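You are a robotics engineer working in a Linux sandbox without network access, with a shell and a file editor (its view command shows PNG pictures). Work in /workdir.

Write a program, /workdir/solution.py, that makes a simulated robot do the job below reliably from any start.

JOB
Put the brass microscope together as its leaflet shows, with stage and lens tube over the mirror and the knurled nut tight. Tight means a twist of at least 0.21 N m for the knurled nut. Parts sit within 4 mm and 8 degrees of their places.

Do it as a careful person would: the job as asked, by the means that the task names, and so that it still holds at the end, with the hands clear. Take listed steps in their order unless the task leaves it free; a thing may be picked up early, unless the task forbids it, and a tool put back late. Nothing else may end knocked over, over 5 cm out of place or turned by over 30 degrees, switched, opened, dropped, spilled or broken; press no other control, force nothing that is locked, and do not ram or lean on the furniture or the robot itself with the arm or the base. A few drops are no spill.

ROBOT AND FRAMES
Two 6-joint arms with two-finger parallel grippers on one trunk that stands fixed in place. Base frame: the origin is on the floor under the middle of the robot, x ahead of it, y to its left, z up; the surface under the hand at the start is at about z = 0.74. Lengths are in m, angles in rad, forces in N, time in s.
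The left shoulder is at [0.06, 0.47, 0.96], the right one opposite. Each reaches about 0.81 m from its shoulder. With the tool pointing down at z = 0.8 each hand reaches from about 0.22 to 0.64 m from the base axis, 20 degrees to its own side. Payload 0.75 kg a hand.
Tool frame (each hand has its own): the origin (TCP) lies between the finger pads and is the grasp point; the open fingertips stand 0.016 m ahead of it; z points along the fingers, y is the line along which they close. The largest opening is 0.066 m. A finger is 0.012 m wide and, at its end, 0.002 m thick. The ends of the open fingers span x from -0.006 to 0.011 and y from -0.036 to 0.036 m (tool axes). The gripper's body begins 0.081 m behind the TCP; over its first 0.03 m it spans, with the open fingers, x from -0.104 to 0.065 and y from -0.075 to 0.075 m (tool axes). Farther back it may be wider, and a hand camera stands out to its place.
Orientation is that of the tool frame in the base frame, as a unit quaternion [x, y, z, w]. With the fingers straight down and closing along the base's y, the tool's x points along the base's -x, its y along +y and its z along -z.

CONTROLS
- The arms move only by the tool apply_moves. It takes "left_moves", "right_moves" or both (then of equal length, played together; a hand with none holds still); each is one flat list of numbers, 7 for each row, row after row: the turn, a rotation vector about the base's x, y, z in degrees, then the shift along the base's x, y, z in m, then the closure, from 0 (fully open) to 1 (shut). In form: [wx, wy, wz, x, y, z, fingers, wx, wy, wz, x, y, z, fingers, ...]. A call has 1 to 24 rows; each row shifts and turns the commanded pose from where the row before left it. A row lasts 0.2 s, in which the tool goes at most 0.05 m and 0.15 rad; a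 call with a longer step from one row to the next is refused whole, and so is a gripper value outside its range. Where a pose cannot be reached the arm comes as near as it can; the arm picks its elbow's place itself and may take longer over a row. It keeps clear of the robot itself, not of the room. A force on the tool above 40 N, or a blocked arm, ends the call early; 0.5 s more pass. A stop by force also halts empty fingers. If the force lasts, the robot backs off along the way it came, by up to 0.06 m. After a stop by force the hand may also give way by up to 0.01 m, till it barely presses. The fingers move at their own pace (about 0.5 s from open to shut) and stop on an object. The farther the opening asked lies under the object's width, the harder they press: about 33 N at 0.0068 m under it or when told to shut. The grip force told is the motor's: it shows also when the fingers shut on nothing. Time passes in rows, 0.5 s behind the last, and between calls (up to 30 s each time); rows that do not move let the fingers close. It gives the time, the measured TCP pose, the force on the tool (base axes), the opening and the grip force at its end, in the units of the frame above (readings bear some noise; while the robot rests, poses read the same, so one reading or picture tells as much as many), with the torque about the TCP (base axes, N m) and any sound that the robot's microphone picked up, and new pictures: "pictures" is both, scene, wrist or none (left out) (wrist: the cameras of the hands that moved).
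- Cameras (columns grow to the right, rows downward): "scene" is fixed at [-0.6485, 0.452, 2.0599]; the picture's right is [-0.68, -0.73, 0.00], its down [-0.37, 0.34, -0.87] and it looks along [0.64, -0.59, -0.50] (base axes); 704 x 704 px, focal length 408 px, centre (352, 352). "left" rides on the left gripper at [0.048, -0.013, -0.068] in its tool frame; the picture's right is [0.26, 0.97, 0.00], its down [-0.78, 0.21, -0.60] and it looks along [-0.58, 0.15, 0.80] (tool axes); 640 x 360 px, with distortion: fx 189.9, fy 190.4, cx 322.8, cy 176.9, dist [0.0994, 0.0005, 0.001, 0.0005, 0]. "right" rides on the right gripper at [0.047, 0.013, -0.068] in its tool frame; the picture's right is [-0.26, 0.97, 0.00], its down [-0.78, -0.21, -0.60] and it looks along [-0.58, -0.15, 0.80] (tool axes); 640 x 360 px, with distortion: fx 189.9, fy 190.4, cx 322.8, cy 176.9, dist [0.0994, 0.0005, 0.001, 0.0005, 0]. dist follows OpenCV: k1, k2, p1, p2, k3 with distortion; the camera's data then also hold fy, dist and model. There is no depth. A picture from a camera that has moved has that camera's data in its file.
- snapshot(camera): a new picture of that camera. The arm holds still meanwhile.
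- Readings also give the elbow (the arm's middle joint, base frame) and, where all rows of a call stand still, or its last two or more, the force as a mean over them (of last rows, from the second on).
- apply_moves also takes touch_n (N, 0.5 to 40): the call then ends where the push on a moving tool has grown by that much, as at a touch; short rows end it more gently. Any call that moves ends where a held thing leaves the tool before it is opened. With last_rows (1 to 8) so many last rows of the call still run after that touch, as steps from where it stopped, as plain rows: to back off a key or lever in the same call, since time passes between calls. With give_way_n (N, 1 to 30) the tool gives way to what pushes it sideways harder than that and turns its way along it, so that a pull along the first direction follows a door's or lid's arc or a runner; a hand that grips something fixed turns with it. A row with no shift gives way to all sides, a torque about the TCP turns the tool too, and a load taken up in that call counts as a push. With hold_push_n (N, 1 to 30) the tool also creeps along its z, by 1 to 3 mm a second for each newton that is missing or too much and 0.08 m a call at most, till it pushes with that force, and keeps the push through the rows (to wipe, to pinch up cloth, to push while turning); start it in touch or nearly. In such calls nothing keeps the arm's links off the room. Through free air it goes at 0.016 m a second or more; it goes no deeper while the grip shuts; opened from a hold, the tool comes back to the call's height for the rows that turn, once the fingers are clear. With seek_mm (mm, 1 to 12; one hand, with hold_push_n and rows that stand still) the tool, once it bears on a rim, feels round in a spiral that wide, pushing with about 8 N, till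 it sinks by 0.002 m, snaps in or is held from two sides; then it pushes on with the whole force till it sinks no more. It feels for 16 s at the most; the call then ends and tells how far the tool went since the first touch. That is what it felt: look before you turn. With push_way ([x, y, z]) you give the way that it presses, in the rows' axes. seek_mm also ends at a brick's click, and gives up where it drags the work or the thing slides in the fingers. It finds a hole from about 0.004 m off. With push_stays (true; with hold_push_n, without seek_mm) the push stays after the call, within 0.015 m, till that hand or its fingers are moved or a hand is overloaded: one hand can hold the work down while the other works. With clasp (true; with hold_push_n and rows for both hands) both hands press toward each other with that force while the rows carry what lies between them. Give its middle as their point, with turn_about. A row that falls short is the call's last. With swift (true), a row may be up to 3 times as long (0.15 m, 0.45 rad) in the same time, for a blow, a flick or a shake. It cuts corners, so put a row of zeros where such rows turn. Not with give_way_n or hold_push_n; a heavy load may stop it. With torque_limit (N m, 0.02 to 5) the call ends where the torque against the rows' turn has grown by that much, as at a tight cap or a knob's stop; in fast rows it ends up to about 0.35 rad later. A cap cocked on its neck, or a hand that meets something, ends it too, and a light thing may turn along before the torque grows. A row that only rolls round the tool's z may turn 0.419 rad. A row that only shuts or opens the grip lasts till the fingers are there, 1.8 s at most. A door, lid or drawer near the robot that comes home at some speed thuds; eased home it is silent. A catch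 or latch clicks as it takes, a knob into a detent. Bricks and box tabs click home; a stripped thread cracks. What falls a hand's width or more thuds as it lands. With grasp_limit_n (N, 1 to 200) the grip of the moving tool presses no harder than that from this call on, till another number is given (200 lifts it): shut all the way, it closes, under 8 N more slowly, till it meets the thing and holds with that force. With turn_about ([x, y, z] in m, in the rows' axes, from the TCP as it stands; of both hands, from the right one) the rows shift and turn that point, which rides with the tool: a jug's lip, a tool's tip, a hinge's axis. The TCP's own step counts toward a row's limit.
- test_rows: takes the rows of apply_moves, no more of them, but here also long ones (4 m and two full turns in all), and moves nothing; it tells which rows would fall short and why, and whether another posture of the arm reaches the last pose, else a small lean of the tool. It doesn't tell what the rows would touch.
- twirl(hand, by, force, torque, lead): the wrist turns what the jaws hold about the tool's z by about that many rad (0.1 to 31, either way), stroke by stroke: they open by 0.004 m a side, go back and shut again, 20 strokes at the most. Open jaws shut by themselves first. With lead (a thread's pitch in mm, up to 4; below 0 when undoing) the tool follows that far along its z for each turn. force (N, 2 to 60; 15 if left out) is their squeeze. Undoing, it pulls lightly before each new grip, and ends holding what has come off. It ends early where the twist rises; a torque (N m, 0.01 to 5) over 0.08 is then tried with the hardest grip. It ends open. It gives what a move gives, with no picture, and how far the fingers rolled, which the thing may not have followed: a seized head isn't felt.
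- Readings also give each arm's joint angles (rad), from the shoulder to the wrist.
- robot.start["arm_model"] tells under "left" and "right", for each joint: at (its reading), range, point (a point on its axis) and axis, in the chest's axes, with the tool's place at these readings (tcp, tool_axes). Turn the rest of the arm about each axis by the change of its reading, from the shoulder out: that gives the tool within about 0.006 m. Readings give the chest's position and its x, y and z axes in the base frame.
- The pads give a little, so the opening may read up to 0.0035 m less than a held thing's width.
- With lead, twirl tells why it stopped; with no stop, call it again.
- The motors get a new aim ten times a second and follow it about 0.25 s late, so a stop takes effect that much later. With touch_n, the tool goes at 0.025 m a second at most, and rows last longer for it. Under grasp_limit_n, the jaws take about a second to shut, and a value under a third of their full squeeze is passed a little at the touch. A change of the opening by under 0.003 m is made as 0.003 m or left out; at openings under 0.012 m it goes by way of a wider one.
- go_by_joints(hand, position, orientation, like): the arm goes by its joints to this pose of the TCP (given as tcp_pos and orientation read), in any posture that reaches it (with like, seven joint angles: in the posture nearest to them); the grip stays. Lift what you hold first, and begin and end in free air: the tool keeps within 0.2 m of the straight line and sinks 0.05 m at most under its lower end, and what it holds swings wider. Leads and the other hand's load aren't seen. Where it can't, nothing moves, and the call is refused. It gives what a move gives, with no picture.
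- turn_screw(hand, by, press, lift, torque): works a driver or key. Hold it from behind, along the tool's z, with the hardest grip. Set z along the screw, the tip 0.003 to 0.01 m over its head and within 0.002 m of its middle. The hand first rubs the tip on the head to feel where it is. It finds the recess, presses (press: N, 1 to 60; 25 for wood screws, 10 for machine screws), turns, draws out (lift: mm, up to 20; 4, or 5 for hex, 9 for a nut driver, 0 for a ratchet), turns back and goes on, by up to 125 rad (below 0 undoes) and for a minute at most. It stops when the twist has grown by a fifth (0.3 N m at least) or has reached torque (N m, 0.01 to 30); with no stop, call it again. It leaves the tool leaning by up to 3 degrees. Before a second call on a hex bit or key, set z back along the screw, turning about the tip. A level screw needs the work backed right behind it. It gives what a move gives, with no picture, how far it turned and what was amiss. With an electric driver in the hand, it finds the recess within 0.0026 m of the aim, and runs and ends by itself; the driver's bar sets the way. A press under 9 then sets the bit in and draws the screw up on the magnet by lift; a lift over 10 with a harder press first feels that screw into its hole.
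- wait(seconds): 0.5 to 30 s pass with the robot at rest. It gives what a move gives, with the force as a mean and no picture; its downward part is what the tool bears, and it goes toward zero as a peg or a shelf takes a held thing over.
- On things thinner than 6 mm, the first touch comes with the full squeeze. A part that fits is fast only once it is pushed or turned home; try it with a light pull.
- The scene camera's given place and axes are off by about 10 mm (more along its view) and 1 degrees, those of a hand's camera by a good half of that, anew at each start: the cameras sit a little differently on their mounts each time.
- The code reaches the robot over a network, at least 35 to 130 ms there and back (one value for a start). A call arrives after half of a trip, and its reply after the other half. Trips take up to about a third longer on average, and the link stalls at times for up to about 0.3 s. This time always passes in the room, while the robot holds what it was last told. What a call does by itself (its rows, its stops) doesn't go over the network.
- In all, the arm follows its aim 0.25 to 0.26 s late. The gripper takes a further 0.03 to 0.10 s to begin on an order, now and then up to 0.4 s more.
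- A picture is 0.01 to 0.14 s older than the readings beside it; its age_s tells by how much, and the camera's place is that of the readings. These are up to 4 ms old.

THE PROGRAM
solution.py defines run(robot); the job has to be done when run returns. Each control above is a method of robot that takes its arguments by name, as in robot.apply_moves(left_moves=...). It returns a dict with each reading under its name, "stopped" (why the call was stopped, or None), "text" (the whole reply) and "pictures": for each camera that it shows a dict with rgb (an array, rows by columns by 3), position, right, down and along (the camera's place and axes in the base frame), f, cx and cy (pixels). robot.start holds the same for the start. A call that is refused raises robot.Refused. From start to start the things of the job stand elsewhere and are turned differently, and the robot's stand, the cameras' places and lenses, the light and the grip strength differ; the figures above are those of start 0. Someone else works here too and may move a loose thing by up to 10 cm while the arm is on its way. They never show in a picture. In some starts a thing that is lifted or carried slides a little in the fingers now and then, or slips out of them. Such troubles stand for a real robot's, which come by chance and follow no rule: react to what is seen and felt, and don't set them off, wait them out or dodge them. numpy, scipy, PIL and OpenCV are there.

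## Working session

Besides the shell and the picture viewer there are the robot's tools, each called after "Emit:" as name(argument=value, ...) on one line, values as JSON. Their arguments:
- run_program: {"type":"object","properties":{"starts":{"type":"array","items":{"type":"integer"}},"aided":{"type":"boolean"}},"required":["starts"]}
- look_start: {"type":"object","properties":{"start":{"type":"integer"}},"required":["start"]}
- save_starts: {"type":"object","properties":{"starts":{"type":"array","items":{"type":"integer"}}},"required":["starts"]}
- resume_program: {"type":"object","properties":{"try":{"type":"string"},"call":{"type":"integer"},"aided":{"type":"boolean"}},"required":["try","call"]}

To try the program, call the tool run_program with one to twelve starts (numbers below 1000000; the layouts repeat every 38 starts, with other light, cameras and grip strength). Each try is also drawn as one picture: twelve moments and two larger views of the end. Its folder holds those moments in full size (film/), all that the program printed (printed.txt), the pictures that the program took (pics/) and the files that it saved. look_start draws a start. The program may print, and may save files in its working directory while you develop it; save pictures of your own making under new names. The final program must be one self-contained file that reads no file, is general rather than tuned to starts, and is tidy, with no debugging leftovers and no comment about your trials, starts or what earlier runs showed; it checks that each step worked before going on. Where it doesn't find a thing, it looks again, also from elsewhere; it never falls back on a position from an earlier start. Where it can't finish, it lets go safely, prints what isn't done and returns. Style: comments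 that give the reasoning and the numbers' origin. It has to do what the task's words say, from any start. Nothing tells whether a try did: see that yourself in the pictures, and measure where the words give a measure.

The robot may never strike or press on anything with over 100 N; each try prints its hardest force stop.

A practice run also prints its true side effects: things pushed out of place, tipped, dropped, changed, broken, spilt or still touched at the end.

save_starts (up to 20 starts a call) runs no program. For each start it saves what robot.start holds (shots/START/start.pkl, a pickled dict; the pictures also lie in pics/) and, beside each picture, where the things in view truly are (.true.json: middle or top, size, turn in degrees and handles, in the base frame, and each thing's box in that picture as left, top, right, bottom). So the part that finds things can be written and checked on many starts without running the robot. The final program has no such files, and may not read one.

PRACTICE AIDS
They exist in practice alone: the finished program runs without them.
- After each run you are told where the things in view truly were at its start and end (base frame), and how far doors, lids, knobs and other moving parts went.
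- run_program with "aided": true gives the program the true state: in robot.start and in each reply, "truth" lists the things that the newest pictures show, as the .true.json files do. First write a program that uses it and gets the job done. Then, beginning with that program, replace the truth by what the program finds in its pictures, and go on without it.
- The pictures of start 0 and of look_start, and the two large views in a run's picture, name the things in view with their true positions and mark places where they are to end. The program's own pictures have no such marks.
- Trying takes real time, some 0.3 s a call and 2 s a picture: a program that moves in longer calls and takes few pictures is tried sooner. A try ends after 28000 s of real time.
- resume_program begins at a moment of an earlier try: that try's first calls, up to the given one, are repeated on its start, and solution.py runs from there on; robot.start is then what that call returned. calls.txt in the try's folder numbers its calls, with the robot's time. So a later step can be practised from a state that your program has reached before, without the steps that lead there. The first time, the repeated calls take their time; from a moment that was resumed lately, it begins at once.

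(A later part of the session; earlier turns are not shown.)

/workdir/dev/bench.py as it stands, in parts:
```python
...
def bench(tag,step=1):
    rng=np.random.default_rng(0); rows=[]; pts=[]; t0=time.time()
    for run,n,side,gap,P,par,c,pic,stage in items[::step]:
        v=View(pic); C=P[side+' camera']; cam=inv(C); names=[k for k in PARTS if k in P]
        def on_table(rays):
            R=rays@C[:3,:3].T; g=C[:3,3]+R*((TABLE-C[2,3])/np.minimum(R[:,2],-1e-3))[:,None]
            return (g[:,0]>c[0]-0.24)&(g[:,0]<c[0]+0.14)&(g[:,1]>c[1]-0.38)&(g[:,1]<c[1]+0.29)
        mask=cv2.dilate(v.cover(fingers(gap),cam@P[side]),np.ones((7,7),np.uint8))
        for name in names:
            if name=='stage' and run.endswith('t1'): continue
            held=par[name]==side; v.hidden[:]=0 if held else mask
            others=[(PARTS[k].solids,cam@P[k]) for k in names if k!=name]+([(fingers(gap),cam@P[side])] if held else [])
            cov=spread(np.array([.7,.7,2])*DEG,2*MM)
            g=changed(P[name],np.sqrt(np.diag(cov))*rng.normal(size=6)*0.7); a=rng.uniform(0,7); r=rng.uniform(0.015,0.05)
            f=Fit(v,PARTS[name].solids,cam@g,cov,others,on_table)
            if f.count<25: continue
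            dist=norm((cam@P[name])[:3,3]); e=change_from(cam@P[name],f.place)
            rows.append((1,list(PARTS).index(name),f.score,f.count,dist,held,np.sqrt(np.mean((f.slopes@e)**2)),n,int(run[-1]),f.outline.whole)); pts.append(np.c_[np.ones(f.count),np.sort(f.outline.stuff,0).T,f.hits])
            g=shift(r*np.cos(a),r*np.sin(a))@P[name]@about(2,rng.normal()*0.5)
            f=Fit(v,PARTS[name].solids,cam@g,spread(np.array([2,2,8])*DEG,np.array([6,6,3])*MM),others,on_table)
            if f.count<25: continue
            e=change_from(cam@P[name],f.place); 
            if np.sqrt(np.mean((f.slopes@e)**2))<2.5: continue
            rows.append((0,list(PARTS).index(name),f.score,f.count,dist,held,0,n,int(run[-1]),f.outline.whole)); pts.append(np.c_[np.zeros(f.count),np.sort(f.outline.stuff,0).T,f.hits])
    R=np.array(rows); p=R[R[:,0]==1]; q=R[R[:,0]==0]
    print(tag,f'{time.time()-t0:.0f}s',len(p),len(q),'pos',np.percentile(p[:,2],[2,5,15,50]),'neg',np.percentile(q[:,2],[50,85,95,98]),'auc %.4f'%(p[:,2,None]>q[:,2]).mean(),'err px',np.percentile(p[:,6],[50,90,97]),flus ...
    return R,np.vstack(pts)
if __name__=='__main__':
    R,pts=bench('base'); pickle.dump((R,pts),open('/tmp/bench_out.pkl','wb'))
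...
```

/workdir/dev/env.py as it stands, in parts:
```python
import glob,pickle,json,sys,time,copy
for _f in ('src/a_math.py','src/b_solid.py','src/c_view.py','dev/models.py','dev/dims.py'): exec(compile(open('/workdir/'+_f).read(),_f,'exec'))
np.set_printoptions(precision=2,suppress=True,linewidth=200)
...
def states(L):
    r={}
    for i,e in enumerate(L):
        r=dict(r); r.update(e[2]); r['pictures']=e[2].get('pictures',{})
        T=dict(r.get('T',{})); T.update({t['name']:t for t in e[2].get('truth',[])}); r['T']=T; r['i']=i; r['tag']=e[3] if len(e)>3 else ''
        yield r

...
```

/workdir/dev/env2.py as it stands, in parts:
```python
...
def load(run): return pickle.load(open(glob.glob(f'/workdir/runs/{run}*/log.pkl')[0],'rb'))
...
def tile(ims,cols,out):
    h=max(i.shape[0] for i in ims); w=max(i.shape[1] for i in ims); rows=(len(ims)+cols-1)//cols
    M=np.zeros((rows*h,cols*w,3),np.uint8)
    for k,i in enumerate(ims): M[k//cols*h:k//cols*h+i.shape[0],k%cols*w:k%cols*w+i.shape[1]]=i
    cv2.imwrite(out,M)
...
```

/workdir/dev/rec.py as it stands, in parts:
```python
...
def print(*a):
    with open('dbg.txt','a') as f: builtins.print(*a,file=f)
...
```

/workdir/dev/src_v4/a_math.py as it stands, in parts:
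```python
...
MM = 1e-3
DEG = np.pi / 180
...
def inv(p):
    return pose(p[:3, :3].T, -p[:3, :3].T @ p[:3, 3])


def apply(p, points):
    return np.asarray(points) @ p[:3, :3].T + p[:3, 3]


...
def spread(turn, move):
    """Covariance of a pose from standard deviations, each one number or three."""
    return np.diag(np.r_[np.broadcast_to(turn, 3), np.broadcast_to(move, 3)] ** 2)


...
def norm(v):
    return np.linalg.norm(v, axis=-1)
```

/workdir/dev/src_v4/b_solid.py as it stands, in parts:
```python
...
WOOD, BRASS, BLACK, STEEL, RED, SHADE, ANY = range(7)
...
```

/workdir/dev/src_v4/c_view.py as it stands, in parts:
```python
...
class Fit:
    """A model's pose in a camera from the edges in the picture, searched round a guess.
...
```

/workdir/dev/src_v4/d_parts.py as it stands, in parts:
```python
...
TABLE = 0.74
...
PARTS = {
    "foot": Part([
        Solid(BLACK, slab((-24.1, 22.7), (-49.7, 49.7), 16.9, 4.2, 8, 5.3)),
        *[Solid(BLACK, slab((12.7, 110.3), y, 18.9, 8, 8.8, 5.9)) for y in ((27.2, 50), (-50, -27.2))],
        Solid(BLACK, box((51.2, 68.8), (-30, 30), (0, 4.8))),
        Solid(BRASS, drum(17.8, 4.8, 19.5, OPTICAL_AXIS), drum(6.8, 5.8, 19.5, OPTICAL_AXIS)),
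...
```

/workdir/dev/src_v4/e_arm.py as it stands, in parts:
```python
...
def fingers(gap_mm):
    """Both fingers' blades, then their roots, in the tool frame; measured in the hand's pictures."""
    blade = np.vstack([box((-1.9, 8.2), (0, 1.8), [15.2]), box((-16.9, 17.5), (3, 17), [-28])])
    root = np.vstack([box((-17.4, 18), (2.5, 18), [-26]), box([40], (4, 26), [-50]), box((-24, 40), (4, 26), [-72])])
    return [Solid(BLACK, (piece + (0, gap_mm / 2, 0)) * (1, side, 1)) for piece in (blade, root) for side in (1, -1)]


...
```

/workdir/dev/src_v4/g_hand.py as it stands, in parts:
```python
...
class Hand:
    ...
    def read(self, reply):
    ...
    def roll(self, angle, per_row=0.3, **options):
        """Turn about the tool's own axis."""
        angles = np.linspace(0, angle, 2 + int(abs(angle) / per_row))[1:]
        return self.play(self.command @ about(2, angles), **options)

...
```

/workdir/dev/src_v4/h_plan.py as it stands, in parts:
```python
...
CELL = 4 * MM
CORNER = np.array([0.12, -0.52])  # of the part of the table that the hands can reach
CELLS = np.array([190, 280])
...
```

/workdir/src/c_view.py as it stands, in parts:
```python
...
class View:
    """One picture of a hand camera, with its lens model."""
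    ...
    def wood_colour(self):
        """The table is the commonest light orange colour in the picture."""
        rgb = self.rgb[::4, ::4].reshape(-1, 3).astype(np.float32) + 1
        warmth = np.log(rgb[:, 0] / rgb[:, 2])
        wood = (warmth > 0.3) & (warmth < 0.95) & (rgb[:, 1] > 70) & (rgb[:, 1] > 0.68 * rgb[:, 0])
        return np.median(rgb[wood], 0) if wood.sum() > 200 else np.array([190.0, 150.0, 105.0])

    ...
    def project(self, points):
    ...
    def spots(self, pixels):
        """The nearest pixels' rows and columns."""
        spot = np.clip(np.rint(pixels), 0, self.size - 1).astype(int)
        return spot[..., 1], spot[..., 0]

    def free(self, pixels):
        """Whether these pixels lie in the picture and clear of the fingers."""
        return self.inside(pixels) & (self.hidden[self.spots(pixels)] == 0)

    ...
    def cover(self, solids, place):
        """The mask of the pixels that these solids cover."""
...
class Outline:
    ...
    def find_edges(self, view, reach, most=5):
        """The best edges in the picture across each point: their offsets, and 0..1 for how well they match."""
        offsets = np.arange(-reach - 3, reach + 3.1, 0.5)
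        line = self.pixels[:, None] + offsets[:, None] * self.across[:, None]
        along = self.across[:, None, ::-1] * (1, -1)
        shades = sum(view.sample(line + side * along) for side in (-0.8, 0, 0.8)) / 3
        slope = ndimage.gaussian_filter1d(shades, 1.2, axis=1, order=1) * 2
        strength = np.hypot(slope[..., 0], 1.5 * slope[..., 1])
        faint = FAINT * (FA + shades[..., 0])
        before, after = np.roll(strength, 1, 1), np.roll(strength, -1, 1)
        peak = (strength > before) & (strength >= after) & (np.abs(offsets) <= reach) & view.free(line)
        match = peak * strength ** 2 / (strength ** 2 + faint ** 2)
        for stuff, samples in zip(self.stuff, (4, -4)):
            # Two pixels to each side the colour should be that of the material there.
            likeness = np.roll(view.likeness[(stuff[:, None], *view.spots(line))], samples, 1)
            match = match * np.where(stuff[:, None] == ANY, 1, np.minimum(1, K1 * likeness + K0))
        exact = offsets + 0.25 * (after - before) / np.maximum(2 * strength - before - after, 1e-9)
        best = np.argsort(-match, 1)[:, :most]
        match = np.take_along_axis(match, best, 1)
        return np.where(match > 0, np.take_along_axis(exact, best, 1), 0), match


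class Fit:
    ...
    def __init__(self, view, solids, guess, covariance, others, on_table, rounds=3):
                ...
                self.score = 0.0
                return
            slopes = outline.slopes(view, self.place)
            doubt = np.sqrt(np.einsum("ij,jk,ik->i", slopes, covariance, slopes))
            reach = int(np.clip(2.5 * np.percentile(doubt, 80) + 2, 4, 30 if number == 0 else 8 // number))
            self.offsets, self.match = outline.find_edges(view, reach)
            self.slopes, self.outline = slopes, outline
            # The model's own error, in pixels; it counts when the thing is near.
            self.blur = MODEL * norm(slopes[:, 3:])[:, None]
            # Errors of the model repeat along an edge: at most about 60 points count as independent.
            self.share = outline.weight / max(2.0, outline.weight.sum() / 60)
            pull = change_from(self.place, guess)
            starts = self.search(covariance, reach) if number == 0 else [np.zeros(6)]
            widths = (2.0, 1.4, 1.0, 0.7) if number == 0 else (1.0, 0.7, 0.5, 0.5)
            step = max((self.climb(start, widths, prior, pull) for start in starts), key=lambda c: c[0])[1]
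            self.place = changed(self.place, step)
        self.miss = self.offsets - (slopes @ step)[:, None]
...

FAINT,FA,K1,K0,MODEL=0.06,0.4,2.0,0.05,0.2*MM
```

```bash
cd /workdir; export OMP_NUM_THREADS=1 OPENBLAS_NUM_THREADS=1; python3 - <<'E'
import pickle,numpy as np
np.set_printoptions(precision=2,suppress=True,linewidth=200)
R,pts=pickle.load(open('/tmp/bench_out.pkl','rb')); N='foot block mirror stage column arm nut tube eye'.split()
p=R[(R[:,0]==1)&(R[:,2]<0.5)]
print(' | '.join(f'{int(r[8])}:{int(r[7])} {N[int(r[1])]} {r[2]:.2f} n{int(r[3])}/{int(r[9])}' for r in p))
print()
p=R[(R[:,0]==0)&(R[:,2]>0.48)]
print(' | '.join(f'{int(r[8])}:{int(r[7])} {N[int(r[1])]} {r[2]:.2f} n{int(r[3])}/{int(r[9])}' for r in p))
E
```

```text
3:161 foot 0.37 n588/781 | 3:161 stage 0.28 n205/304 | 3:228 foot 0.33 n749/1240 | 4:54 mirror 0.43 n28/131 | 6:579 arm 0.29 n67/338 | 6:579 tube 0.29 n84/358 | 6:593 arm 0.20 n52/417 | 6:593 tube 0.38 n109/470 | 7:10 mirror 0.47 n156/217 | 7:64 foot 0.43 n175/570 | 7:94 mirror 0.31 n139/649 | 7:600 foot 0.21 n180/623 | 7:600 stage 0.11 n164/385 | 7:600 arm 0.16 n159/275 | 7:610 foot 0.15 n226/763 | 7:610 stage 0.10 n154/480 | 7:610 arm 0.15 n288/444 | 7:638 foot 0.16 n240/698 | 7:638 stage 0.10 n151/424 | 7:638 arm 0.16 n256/394 | 7:667 foot 0.19 n173/622 | 7:667 stage 0.13 n154/380 | 7:667 arm 0.12 n217/351 | 7:678 foot 0.12 n209/789 | 7:678 stage 0.11 n129/453 | 7:678 arm 0.13 n290/439 | 7:705 foot 0.17 n195/697 | 7:705 stage 0.13 n145/442 | 7:705 column 0.21 n85/203 | 7:705 arm 0.15 n246/394 | 7:732 foot 0.16 n196/635 | 7:732 stage 0.11 n143/372 | 7:732 column 0.26 n66/168 | 7:732 arm 0.15 n232/348 | 7:742 foot 0.26 n213/737 | 7:742 stage 0.07 n138/444 | 7:742 column 0.27 n64/220 | 7:742 arm 0.15 n296/436 | 7:769 foot 0.17 n191/689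 | 7:769 stage 0.09 n130/415 | 7:769 arm 0.17 n254/398 | 9:10 block 0.38 n260/324 | 9:10 mirror 0.09 n193/297 | 9:17 block 0.44 n167/212 | 9:26 mirror 0.30 n229/288 | 9:33 mirror 0.39 n202/308 | 9:41 block 0.49 n229/288 | 9:41 mirror 0.44 n183/281 | 9:57 block 0.36 n32/456 | 9:76 block 0.46 n138/304 | 9:83 block 0.36 n197/428 | 9:94 block 0.46 n193/403 | 9:160 block 0.01 n33/292 | 9:305 block 0.43 n203/301 | 9:322 stage 0.39 n29/188 | 9:373 block 0.37 n264/430 | 9:400 foot 0.26 n206/625 | 9:400 block 0.50 n216/338 | 9:400 stage 0.11 n169/429 | 9:400 column 0.23 n29/150 | 9:400 arm 0.08 n257/423 | 9:409 foot 0.28 n223/755 | 9:409 stage 0.11 n147/470 | 9:409 column 0.23 n35/184 | 9:409 arm 0.16 n326/487 | 9:437 foot 0.33 n263/685 | 9:437 stage 0.10 n160/403 | 9:437 column 0.42 n52/174 | 9:437 arm 0.10 n285/434 | 9:463 foot 0.13 n175/615 | 9:463 block 0.34 n203/274 | 9:463 stage 0.02 n115/325 | 9:463 arm 0.07 n191/309 | 9:479 foot 0.15 n196/735 | 9:479 stage 0.10 n180/450 | 9:479 column 0.41 n66/187 | 9:479 arm 0.13 n284/396 | 9:505 foot 0.14 n200/708 | 9:505 stage 0.09 n143/391 | 9:505 arm 0.08 n257/409 | 9:533 foot 0.14 n166/633 | 9:533 stage 0.07 n117/362 | 9:533 arm 0.06 n247/391 | 9:543 foot 0.34 n130/855 | 9:543 stage 0.18 n174/582 | 9:543 column 0.10 n56/189 | 9:543 arm 0.10 n358/548 | 9:570 foot 0.09 n226/669 | 9:570 block 0.09 n230/263 | 9:570 stage 0.08 n82/270 | 9:570 arm 0.07 n260/360

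1:27 block 0.48 n180/399 | 1:27 arm 0.57 n44/215 | 1:44 block 0.59 n117/240 | 1:95 block 0.51 n99/195 | 3:91 block 0.66 n211/293 | 3:161 tube 0.74 n78/612 | 4:159 foot 0.56 n311/360 | 6:34 eye 0.51 n59/83 | 6:154 foot 0.67 n42/434 | 6:232 block 0.60 n29/246 | 6:363 nut 0.84 n47/265 | 6:384 foot 0.54 n215/779 | 6:446 foot 0.72 n343/924 | 6:446 stage 0.53 n370/683 | 6:511 tube 0.53 n286/690 | 6:534 block 0.71 n79/223 | 6:593 stage 0.53 n124/512 | 7:43 arm 0.48 n73/455 | 7:55 stage 0.50 n768/1095 | 7:80 block 0.54 n448/515 | 7:113 block 0.76 n139/302 | 7:119 foot 0.69 n216/499 | 7:119 block 0.49 n298/387 | 7:231 stage 0.70 n52/281 | 7:253 stage 0.50 n383/564 | 7:253 column 0.50 n169/237 | 7:441 block 0.64 n199/620 | 7:600 arm 0.80 n226/466 | 9:26 block 0.93 n238/421 | 9:26 arm 0.49 n155/241 | 9:33 eye 0.54 n49/71 | 9:44 block 0.68 n55/313 | 9:76 block 0.61 n138/330 | 9:94 tube 0.64 n159/210 | 9:265 arm 0.57 n418/661 | 9:332 nut 0.49 n103/166 | 9:352 eye 0.57 n37/121 | 9:400 block 0.92 n207/234 | 9:409 column 0.68 n42/169 | 9:437 block 0.48 n184/377 | 9:479 block 0.78 n236/266 | 9:533 block 0.93 n231/278
```

```bash
cd /workdir; export OMP_NUM_THREADS=1 OPENBLAS_NUM_THREADS=1; python3 - <<'E'
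s=open('dev/bench.py').read()
s=s.replace("            if name=='stage' and run.endswith('t1'): continue\n","            if name=='stage' and run.endswith('t1') or run.endswith('t9') and (n>=395 or name in('block','mirror')) or run.endswith('t7') and n>=595 or run.endswith('t6') and n>570: continue\n")
open('dev/bench.py','w').write(s)
E
cat > /tmp/b2.py <<'E'
import sys; sys.argv=sys.argv[:1]+sys.argv[1:]
exec(open('/workdir/dev/bench.py').read().split("if __name__")[0])
ims=[]
for run,n,side,gap,P,par,c,pic,stage in items:
  for rr,nn,name in (('3',161,'foot'),('3',228,'foot'),('7',64,'foot'),('7',94,'mirror')):
    if run[-1]==rr and n==nn:
        v=View(pic); C=P[side+' camera']; cam=inv(C); names=[k for k in PARTS if k in P]
        v.hidden[:]=cv2.dilate(v.cover(fingers(gap),cam@P[side]),np.ones((7,7),np.uint8))
        others=[(PARTS[k].solids,cam@P[k]) for k in names if k!=name]
        f=Fit(v,PARTS[name].solids,cam@P[name],spread(np.array([.7,.7,2])*DEG,2*MM),others,lambda r:np.ones(len(r),bool))
        im=cv2.resize(v.rgb[...,::-1],None,fx=1.5,fy=1.5,interpolation=cv2.INTER_CUBIC)
        for (u,w),h in zip(f.outline.pixels,f.hits): cv2.circle(im,(int((u+.5)*1.5),int((w+.5)*1.5)),1,(0,255,0) if h>0.4 else (0,0,255),-1)
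        cv2.putText(im,f'{rr} {n} {f.score:.2f}',(3,14),0,0.5,(0,255,255),1); ims.append(im); print(f.step*U)
tile(ims,2,'/workdir/pics/o.png')
E
python3 /tmp/b2.py
cat > /tmp/b3.py <<'E'
import sys
exec(open('/workdir/dev/bench.py').read().split("if __name__")[0])
base=dict(FAINT=0.06,FA=0.4,K1=2.0,K0=0.05,MODEL=0.2*MM)
for ch in eval(sys.argv[1]):
    globals().update(base); globals().update(ch); bench(str(ch))
E
python3 /tmp/b3.py "[{},dict(FAINT=0.04),dict(FAINT=0.09),dict(FA=0.15,FAINT=0.09),dict(K1=1.0)]" > /tmp/a1 & python3 /tmp/b3.py "[dict(K1=4.0),dict(K0=0.15),dict(K0=0.0),dict(MODEL=0.1*MM),dict(MODEL=0.3*MM)]" > /tmp/a2; wait; cat /tmp/a1 /tmp/a2
```

```text
[ 0.6   0.01  0.61  3.63 -8.25  2.47]
[ 0.37  0.32  0.57  3.59 -6.9  -1.36]
[ 0.18  0.15 -0.19 -0.15  1.87 -0.69]
[-0.55  0.94 -1.46 -0.76  1.45 -0.28]
{} 41s 637 512 pos [0.53 0.57 0.69 0.82] neg [0.17 0.34 0.51 0.62] auc 0.9924 err px [0.23 0.97 2.11]
{'FAINT': 0.04} 41s 636 517 pos [0.54 0.58 0.7  0.83] neg [0.19 0.37 0.53 0.61] auc 0.9951 err px [0.24 1.01 2.09]
{'FAINT': 0.09} 41s 637 509 pos [0.51 0.55 0.67 0.8 ] neg [0.14 0.31 0.46 0.61] auc 0.9916 err px [0.23 0.98 2.17]
{'FA': 0.15, 'FAINT': 0.09} 45s 636 511 pos [0.53 0.56 0.69 0.82] neg [0.16 0.33 0.52 0.62] auc 0.9932 err px [0.23 0.97 1.93]
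{'K1': 1.0} 45s 637 509 pos [0.46 0.51 0.65 0.79] neg [0.15 0.32 0.47 0.57] auc 0.9914 err px [0.23 1.   2.27]
{'K1': 4.0} 41s 638 520 pos [0.59 0.63 0.73 0.84] neg [0.18 0.38 0.54 0.63] auc 0.9934 err px [0.23 0.94 1.91]
{'K0': 0.15} 41s 637 521 pos [0.59 0.64 0.73 0.84] neg [0.2  0.37 0.51 0.64] auc 0.9938 err px [0.24 0.96 1.97]
{'K0': 0.0} 40s 637 503 pos [0.49 0.54 0.68 0.81] neg [0.15 0.33 0.51 0.61] auc 0.9918 err px [0.23 1.   2.27]
{'MODEL': 0.0001} 45s 637 519 pos [0.51 0.55 0.68 0.8 ] neg [0.16 0.34 0.51 0.61] auc 0.9924 err px [0.23 0.97 2.07]
{'MODEL': 0.0003} 45s 637 513 pos [0.55 0.59 0.71 0.83] neg [0.18 0.36 0.52 0.63] auc 0.9922 err px [0.24 0.96 2.2 ]
```

View /workdir/pics/o.png

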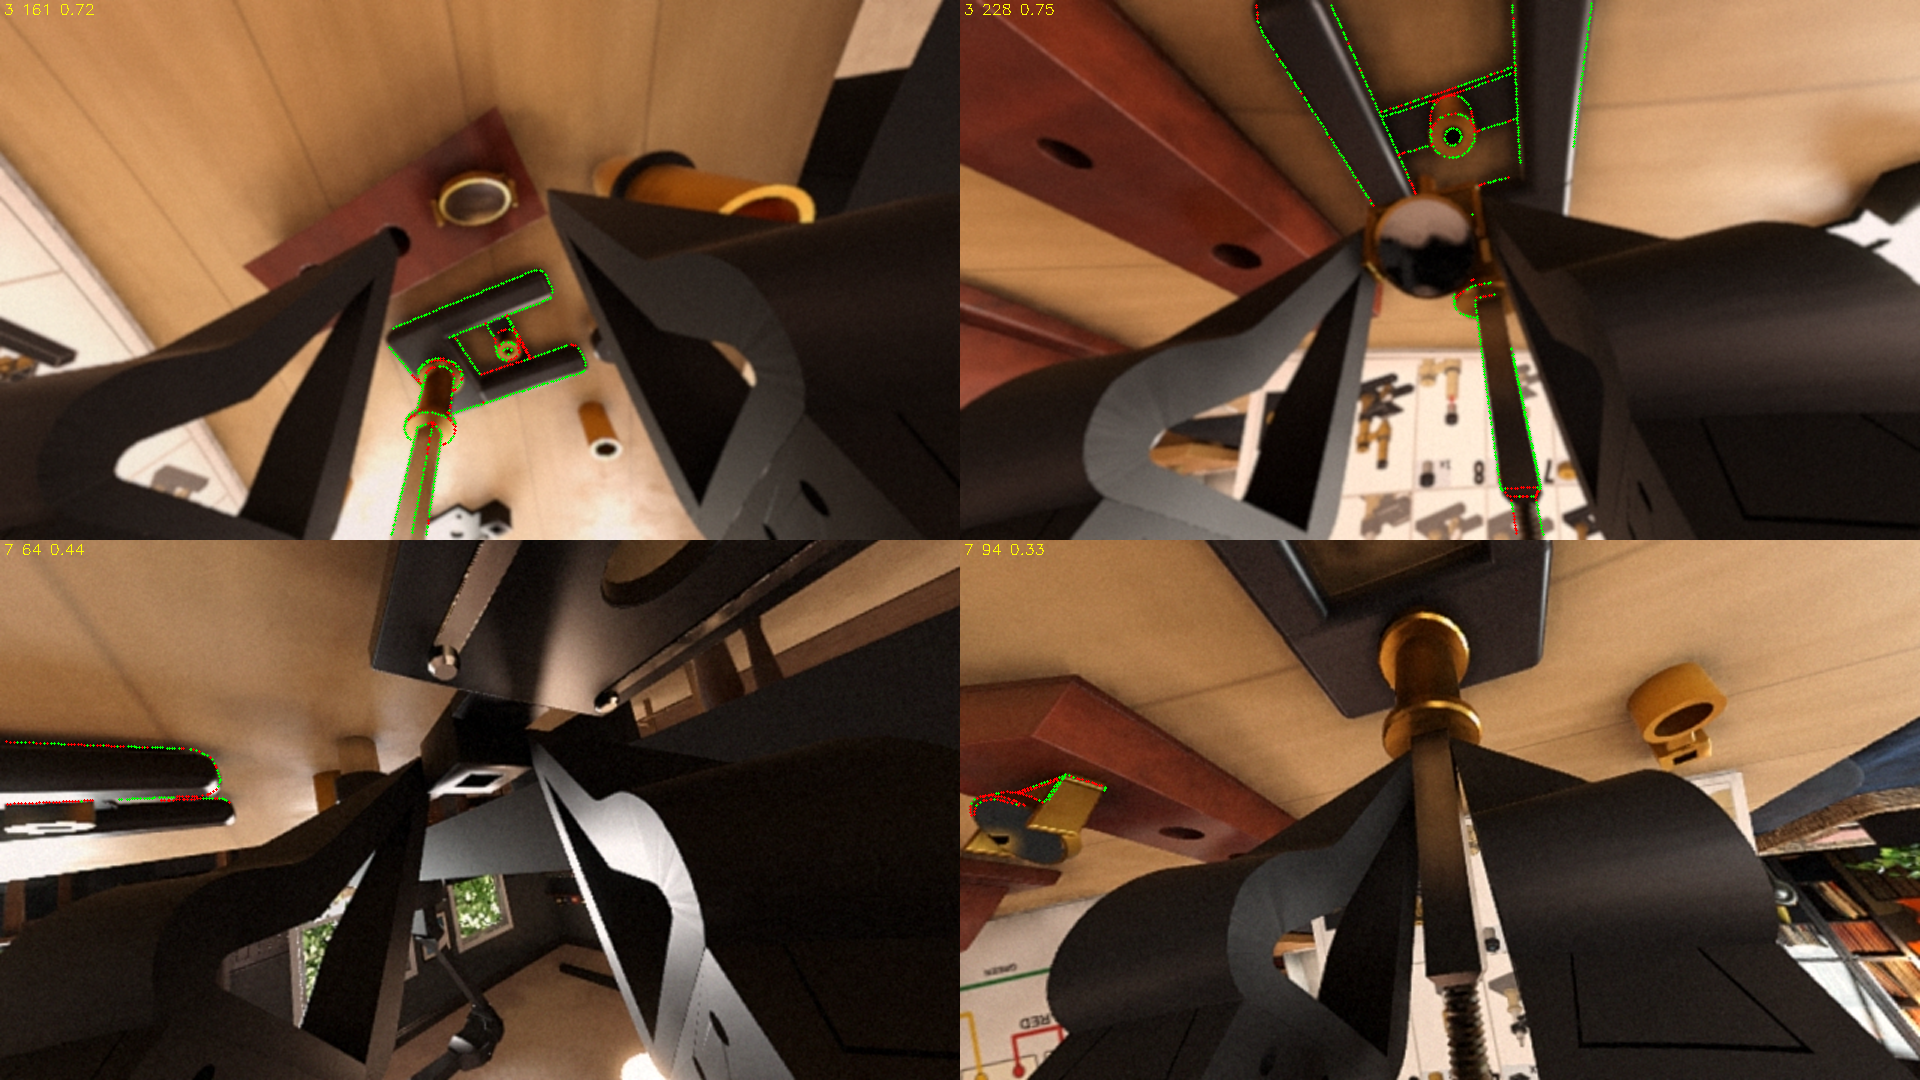

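```bash
cd /workdir; export OMP_NUM_THREADS=1 OPENBLAS_NUM_THREADS=1; python3 - <<'E'
s=open('src/c_view.py').read()
s=s.replace('\nFAINT,FA,K1,K0,MODEL=0.06,0.4,2.0,0.05,0.2*MM\n','')
s=s.replace("        faint = FAINT * (FA + shades[..., 0])\n","        faint = 0.02 + 0.045 * shades[..., 0]  # about what grain and the wood's figure give\n")
s=s.replace("K1 * likeness + K0","2.5 * likeness + 0.15").replace("MODEL * norm","0.2 * MM * norm")
open('src/c_view.py','w').write(s)
E
cat > /tmp/v.py <<'E'
exec(open('/workdir/dev/env2.py').read())
ims=[]
for run in ['019_start1','019_start3','019_start4','019_start6','019_start7','019_start9']:
    L=load(run); d=glob.glob(f'/workdir/runs/{run}*')[0]; S=pickle.load(open(d+'/states.pkl','rb'))[:16]
    grid=CORNER+CELL*np.stack(np.meshgrid(*[np.arange(n) for n in CELLS],indexing='ij'),-1)
    pts=np.dstack([grid,np.full(CELLS,TABLE)]); tot=np.zeros((7,*CELLS)); cnt=np.zeros(CELLS); rgb=np.zeros((*CELLS,3)); t0=time.time()
    for n,side,gap,P,par,shown,T in S:
        v=View(L[n][2]['pictures'][side]); cam=inv(P[side+' camera'])@P['foot']@inv(S[-1][3]['foot'])
        v.hidden[:]=cv2.dilate(v.cover(fingers(gap),inv(P[side+' camera'])@P[side]),np.ones((7,7),np.uint8))
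        q=apply(cam,pts); px=v.project(q); ok=v.free(px)&(q[...,2]>0.01)
        tot+=ok*v.likeness[(slice(None),*v.spots(px))]/7; cnt+=ok; rgb+=ok[...,None]*v.rgb[v.spots(px)]
    V=tot/np.maximum(cnt,1); print(time.time()-t0)
    for im in (rgb[...,::-1]/np.maximum(cnt,1)[...,None],np.dstack([V[0]]*3)*255,np.dstack([V[BLACK],V[BRASS],V[RED]])*255):
        ims.append(cv2.resize(np.uint8(im)[::-1,::-1],None,fx=2,fy=2,interpolation=cv2.INTER_NEAREST))
tile(ims[:12],3,'/workdir/pics/o.png')
E
python3 /tmp/v.py; python3 - <<'E'
import pickle,numpy as np
L=pickle.load(open('/workdir/runs/019_start6/log.pkl','rb')); last=None
for i,e in enumerate(L[:420]):
    for t in e[2].get('truth',[]):
        if t['name']=='microscope arm' and (last is None or np.linalg.norm(np.subtract(t['centre'],last))>0.002 or e[3]=='arm'):
            last=t['centre']; print(i,e[3],e[2].get('time'),t['centre'],t['yaw'],t.get('tilt'),e[2].get('left_tcp_pos'),e[2].get('right_tcp_pos'))
E
```

```text
0.3637712001800537
0.29056239128112793
0.2812926769256592
0.3052549362182617
0.31728339195251465
0.29431581497192383
0  0.0 [0.537, 0.223, 0.752] -44.0 0 [0.363, 0.2078, 1.0423] [0.3317, -0.1185, 0.9845]
257 arm 396.1 [0.567, 0.281, 0.752] -44.0 0 [0.5585, 0.2434, 0.8063] [0.2732, -0.4377, 1.0312]
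258 arm 396.9 [0.573, 0.292, 0.752] -44.0 0 [0.5585, 0.2436, 0.8061] [0.2732, -0.4377, 1.0312]
259 arm 397.6 [0.573, 0.292, 0.752] -44.0 0 [0.5584, 0.2437, 0.8059] [0.2732, -0.4377, 1.0312]
261 arm 400.1 [0.573, 0.292, 0.752] -44.0 0 [0.5922, 0.3135, 0.8038] [0.2732, -0.4377, 1.0312]
262 arm 400.9 [0.573, 0.292, 0.752] -44.0 0 [0.5922, 0.3137, 0.8037] [0.2732, -0.4377, 1.0312]
263 arm 402.0 [0.573, 0.292, 0.752] -44.0 0 [0.5924, 0.3135, 0.7958] [0.2732, -0.4377, 1.0312]
264 arm 403.1 [0.573, 0.292, 0.752] -44.0 0 [0.5912, 0.3131, 0.7816] [0.2732, -0.4377, 1.0312]
265 arm 404.1 [0.573, 0.292, 0.752] -44.0 0 [0.5959, 0.3128, 0.7743] [0.2732, -0.4377, 1.0312]
266 arm 404.9 [0.573, 0.292, 0.752] -44.0 0 [0.5963, 0.3127, 0.7741] [0.2732, -0.4377, 1.0312]
267 arm 406.0 [0.573, 0.292, 0.752] -44.0 0 [0.5999, 0.3105, 0.77] [0.2732, -0.4377, 1.0312]
268 arm 406.9 [0.573, 0.292, 0.752] -44.0 0 [0.5984, 0.3119, 0.762] [0.2732, -0.4377, 1.0312]
269 arm 407.7 [0.573, 0.292, 0.752] -44.0 0 [0.5964, 0.3133, 0.7592] [0.2732, -0.4377, 1.0312]
270 arm 408.5 [0.573, 0.292, 0.752] -44.0 0 [0.5968, 0.3131, 0.7592] [0.2732, -0.4377, 1.0312]
271 arm 409.6 [0.573, 0.292, 0.752] -44.0 0 [0.597, 0.3131, 0.7589] [0.2732, -0.4377, 1.0312]
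272 arm 410.8 [0.573, 0.292, 0.752] -44.0 0 [0.597, 0.3131, 0.7589] [0.2732, -0.4377, 1.0312]
273 arm 411.6 [0.573, 0.292, 0.752] -44.0 0 [0.597, 0.3131, 0.7589] [0.2732, -0.4377, 1.0312]
274 arm 413.3 [0.571, 0.293, 0.752] -44.0 1 [0.5956, 0.3139, 0.7595] [0.2732, -0.4377, 1.0312]
275 arm 414.4 [0.572, 0.292, 0.762] -44.0 0 [0.5966, 0.3132, 0.7691] [0.2732, -0.4377, 1.0312]
276 arm 415.4 [0.574, 0.294, 0.752] -44.0 0 [0.5971, 0.313, 0.7791] [0.2732, -0.4377, 1.0312]
277 arm 416.8 [0.574, 0.294, 0.752] -44.0 0 [0.5989, 0.3127, 0.7828] [0.2732, -0.4377, 1.0312]
285 arm 426.0 [0.574, 0.294, 0.752] -44.0 0 [0.5998, 0.3124, 0.8115] [0.2732, -0.4377, 1.0312]
286 arm 426.8 [0.574, 0.294, 0.752] -44.0 0 [0.5997, 0.3125, 0.8113] [0.2732, -0.4377, 1.0312]
287 arm 427.9 [0.574, 0.294, 0.752] -44.0 0 [0.5981, 0.3136, 0.801] [0.2732, -0.4377, 1.0312]
288 arm 428.9 [0.574, 0.294, 0.752] -44.0 0 [0.597, 0.3154, 0.7912] [0.2732, -0.4377, 1.0312]
289 arm 429.8 [0.574, 0.294, 0.752] -44.0 0 [0.5966, 0.3145, 0.7817] [0.2732, -0.4377, 1.0312]
290 arm 430.8 [0.574, 0.294, 0.752] -44.0 0 [0.5976, 0.3149, 0.7737] [0.2732, -0.4377, 1.0312]
291 arm 431.6 [0.574, 0.294, 0.752] -44.0 0 [0.5978, 0.3149, 0.7737] [0.2732, -0.4377, 1.0312]
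292 arm 432.6 [0.574, 0.294, 0.752] -44.0 0 [0.5978, 0.315, 0.7672] [0.2732, -0.4377, 1.0312]
293 arm 433.6 [0.574, 0.294, 0.752] -44.0 0 [0.598, 0.3153, 0.7592] [0.2732, -0.4377, 1.0312]
294 arm 434.8 [0.574, 0.294, 0.752] -43.0 0 [0.5986, 0.3149, 0.7592] [0.2732, -0.4377, 1.0312]
295 arm 435.9 [0.574, 0.294, 0.752] -43.0 0 [0.5987, 0.3148, 0.7592] [0.2732, -0.4377, 1.0312]
296 arm 436.7 [0.575, 0.294, 0.752] -43.0 0 [0.5988, 0.3148, 0.7592] [0.2732, -0.4377, 1.0312]
297 arm 438.4 [0.575, 0.294, 0.754] -43.0 0 [0.5988, 0.3149, 0.761] [0.2732, -0.4377, 1.0312]
298 arm 439.4 [0.576, 0.293, 0.763] -43.0 0 [0.6004, 0.3141, 0.7702] [0.2732, -0.4377, 1.0312]
299 arm 440.4 [0.576, 0.294, 0.772] -43.0 0 [0.5999, 0.3147, 0.7794] [0.2732, -0.4377, 1.0312]
300 arm 441.5 [0.575, 0.295, 0.781] -43.0 0 [0.5992, 0.3159, 0.7886] [0.2732, -0.4377, 1.0312]
301 arm 442.9 [0.572, 0.295, 0.794] -43.0 1 [0.5965, 0.3166, 0.8012] [0.2732, -0.4377, 1.0312]
302 arm 443.7 [0.572, 0.295, 0.794] -43.0 1 [0.5967, 0.3165, 0.8015] [0.2732, -0.4377, 1.0313]
303 arm 449.3 [0.351, -0.017, 0.925] -58.0 1 [0.3811, -0.0018, 0.9322] [0.2732, -0.4377, 1.0313]
304 arm 450.5 [0.348, -0.019, 0.925] -58.0 1 [0.3782, -0.0044, 0.9318] [0.2732, -0.4377, 1.0313]
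305 arm 451.2 [0.348, -0.019, 0.925] -58.0 1 [0.3781, -0.0044, 0.9317] [0.2732, -0.4377, 1.0313]
306 arm 452.4 [0.345, -0.02, 0.914] -58.0 1 [0.3752, -0.0054, 0.9207] [0.2732, -0.4377, 1.0313]
307 arm 453.4 [0.339, -0.02, 0.9] -58.0 2 [0.3699, -0.0048, 0.9069] [0.2732, -0.4377, 1.0313]
308 arm 455.0 [0.339, -0.02, 0.918] -57.0 1 [0.3692, -0.0055, 0.9244] [0.2732, -0.4377, 1.0313]
309 arm 456.6 [0.339, -0.022, 0.915] -57.0 1 [0.3691, -0.0072, 0.9218] [0.2732, -0.4377, 1.0313]
310 arm 457.3 [0.339, -0.022, 0.914] -57.0 1 [0.37, -0.007, 0.9209] [0.2732, -0.4377, 1.0313]
311 arm 458.1 [0.338, -0.02, 0.907] -58.0 1 [0.3689, -0.0056, 0.914] [0.2732, -0.4377, 1.0313]
312 arm 458.9 [0.338, -0.02, 0.907] -58.0 1 [0.3689, -0.0057, 0.914] [0.2732, -0.4377, 1.0313]
313 arm 459.9 [0.338, -0.02, 0.903] -58.0 1 [0.3689, -0.0058, 0.9096] [0.2732, -0.4377, 1.0313]
314 arm 460.7 [0.339, -0.022, 0.902] -58.0 1 [0.3698, -0.0075, 0.9086] [0.2732, -0.4377, 1.0313]
315 arm 461.5 [0.339, -0.022, 0.896] -58.0 1 [0.37, -0.0075, 0.9024] [0.2732, -0.4377, 1.0313]
316 arm 463.1 [0.338, -0.021, 0.907] -58.0 1 [0.3691, -0.0061, 0.9136] [0.2732, -0.4377, 1.0313]
317 arm 464.6 [0.339, -0.022, 0.905] -58.0 1 [0.3696, -0.0078, 0.9117] [0.2732, -0.4377, 1.0313]
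318 arm 465.3 [0.339, -0.021, 0.905] -58.0 1 [0.3699, -0.0067, 0.912] [0.2732, -0.4377, 1.0313]
319 arm 466.1 [0.34, -0.021, 0.905] -58.0 1 [0.3703, -0.006, 0.9118] [0.2732, -0.4377, 1.0313]
320 arm 466.8 [0.34, -0.019, 0.903] -57.0 1 [0.3704, -0.0047, 0.9101] [0.2732, -0.4377, 1.0313]
321 arm 467.6 [0.34, -0.02, 0.904] -57.0 1 [0.3701, -0.0054, 0.9103] [0.2732, -0.4377, 1.0313]
322 arm 468.4 [0.34, -0.022, 0.895] -58.0 1 [0.3704, -0.0066, 0.9017] [0.2732, -0.4377, 1.0313]
323 arm 469.4 [0.34, -0.022, 0.89] -58.0 1 [0.371, -0.0068, 0.8962] [0.2732, -0.4377, 1.0313]
324 arm 470.3 [0.34, -0.021, 0.883] -57.0 1 [0.3704, -0.0058, 0.8892] [0.2732, -0.4377, 1.0313]
325 arm 471.4 [0.339, -0.021, 0.878] -57.0 1 [0.3698, -0.0061, 0.8849] [0.2732, -0.4377, 1.0313]
326 arm 472.1 [0.339, -0.021, 0.878] -57.0 1 [0.3698, -0.0065, 0.8846] [0.2732, -0.4377, 1.0313]
327 arm 472.9 [0.339, -0.021, 0.878] -57.0 1 [0.3698, -0.0066, 0.8844] [0.2732, -0.4377, 1.0313]
328 arm 473.7 [0.339, -0.021, 0.877] -57.0 1 [0.3699, -0.0064, 0.8839] [0.2732, -0.4377, 1.0313]
329 arm 474.9 [0.34, -0.022, 0.873] -56.0 1 [0.3699, -0.0063, 0.8796] [0.2732, -0.4377, 1.0313]
330 arm 475.7 [0.34, -0.022, 0.87] -56.0 1 [0.3701, -0.0063, 0.8762] [0.2732, -0.4377, 1.0313]
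331 arm 476.5 [0.34, -0.021, 0.868] -57.0 1 [0.3702, -0.0062, 0.8746] [0.2732, -0.4377, 1.0313]
332 arm 477.2 [0.34, -0.021, 0.868] -57.0 1 [0.3702, -0.0062, 0.8746] [0.2732, -0.4377, 1.0313]
333 arm 478.2 [0.339, -0.021, 0.868] -58.0 1 [0.3699, -0.0059, 0.8748] [0.2732, -0.4377, 1.0313]
334 arm 479.4 [0.339, -0.021, 0.867] -57.0 3 [0.3685, -0.0041, 0.875] [0.2732, -0.4377, 1.0313]
335 arm 480.7 [0.339, -0.021, 0.867] -57.0 3 [0.3703, -0.0063, 0.8863] [0.2732, -0.4377, 1.0313]
336 arm 481.5 [0.339, -0.021, 0.867] -57.0 3 [0.3691, -0.0044, 0.8899] [0.2732, -0.4377, 1.0313]
337 arm 482.5 [0.339, -0.021, 0.867] -57.0 3 [0.3689, -0.004, 0.8929] [0.2732, -0.4377, 1.0313]
338 arm 483.6 [0.339, -0.021, 0.867] -57.0 3 [0.3686, -0.004, 0.9059] [0.2732, -0.4377, 1.0313]
339 arm 484.8 [0.339, -0.021, 0.867] -57.0 3 [0.3693, -0.0038, 0.9239] [0.2732, -0.4377, 1.0313]
340 arm 485.6 [0.339, -0.021, 0.867] -57.0 3 [0.3693, -0.004, 0.925] [0.2732, -0.4377, 1.0313]
```

View /workdir/pics/o.png

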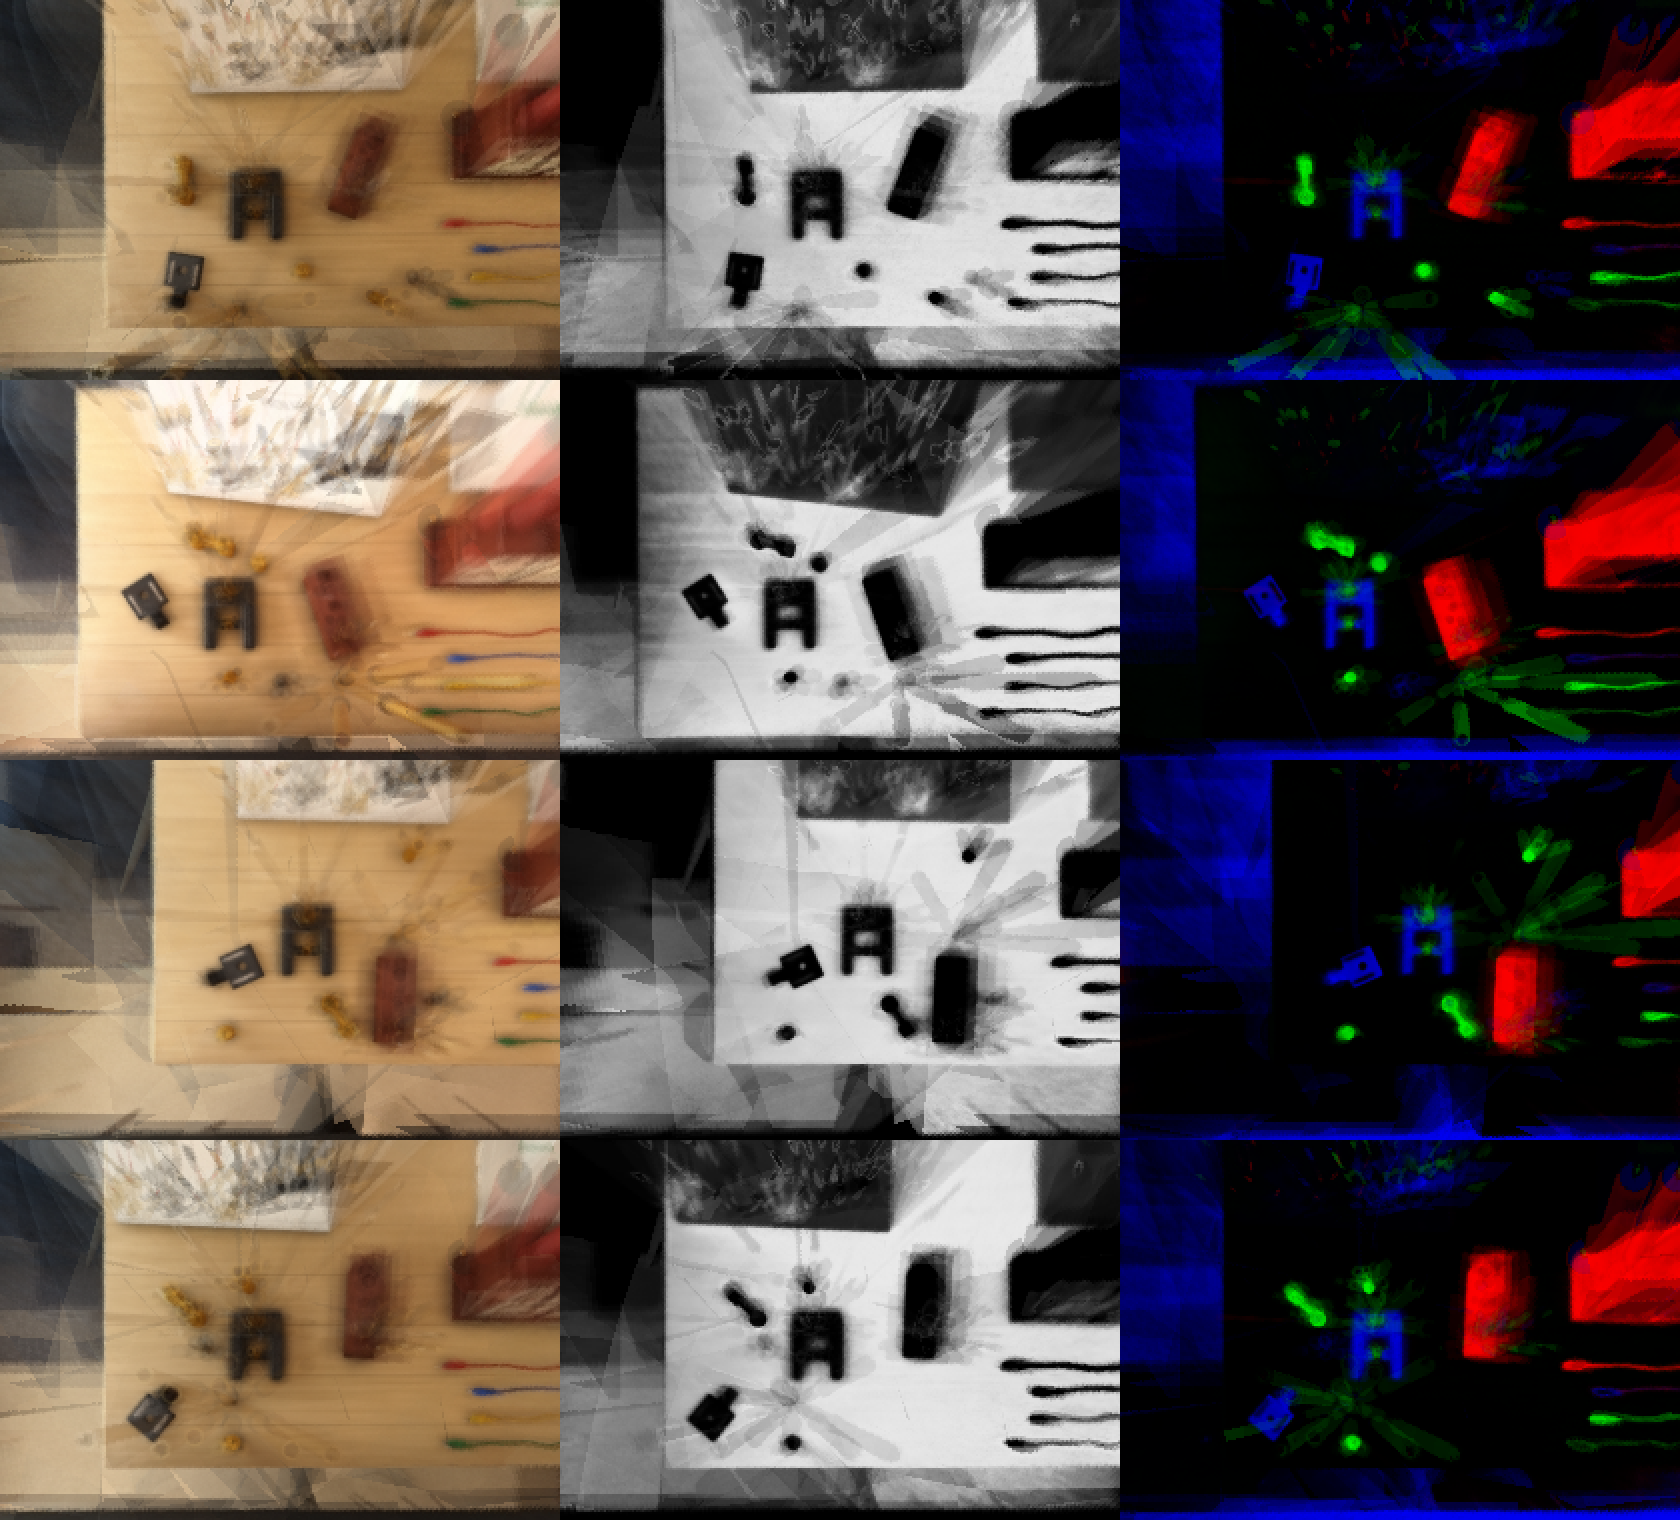

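```bash
cd /workdir; export OMP_NUM_THREADS=1 OPENBLAS_NUM_THREADS=1; cat > /tmp/v.py <<'E'
exec(open('/workdir/dev/env2.py').read())
import warnings; warnings.simplefilter('ignore')
ims=[]
for run in ['019_start1','019_start3','019_start4','019_start6','019_start7','019_start9']:
    L=load(run); d=glob.glob(f'/workdir/runs/{run}*')[0]; S=pickle.load(open(d+'/states.pkl','rb'))[:16]
    grid=CORNER+CELL*np.stack(np.meshgrid(*[np.arange(n) for n in CELLS],indexing='ij'),-1)
    pts=np.dstack([grid,np.full(CELLS,TABLE)]); A=[]; G=[]; W=[]
    for n,side,gap,P,par,shown,T in S:
        v=View(L[n][2]['pictures'][side]); cam=inv(P[side+' camera'])@P['foot']@inv(S[-1][3]['foot'])
        v.hidden[:]=v.cover(fingers(gap),inv(P[side+' camera'])@P[side])
        for k in PARTS: v.hidden|=v.cover(PARTS[k].solids,cam@S[-1][3][k])
        v.hidden=cv2.dilate(v.hidden,np.ones((7,7),np.uint8))
        q=apply(cam,pts); px=v.project(q); ok=v.free(px)&(q[...,2]>0.01)
        c=cv2.GaussianBlur(v.rgb.astype(np.float32),(0,0),1)/v.wood_colour()+0.08; c=c[v.spots(px)]; br=np.log(c.mean(-1)); ye=np.log(c[...,0]/c[...,2])
        A.append(np.where(ok,ye+0.4*br,np.nan)); l=np.where(ok[...,None],np.dstack([br,2*ye]),np.nan)
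        g=np.hypot(norm(np.roll(l,1,0)-np.roll(l,-1,0)),norm(np.roll(l,1,1)-np.roll(l,-1,1))); G.append(g); W.append(np.where(ok,v.likeness[WOOD][v.spots(px)]/7,np.nan))
    for im in (0.7+np.nanmedian(A,0)*1.5,np.nanmedian(G,0)*3,(np.nanmedian(W,0)-0.5)*2):
        ims.append(cv2.resize(np.dstack([np.uint8(np.clip(np.nan_to_num(im),0,1)*255)]*3)[::-1,::-1],None,fx=1.6,fy=1.6,interpolation=cv2.INTER_NEAREST))
tile(ims,3,'/workdir/pics/o.png')
E
python3 /tmp/v.py
```

```text
(no output)
```

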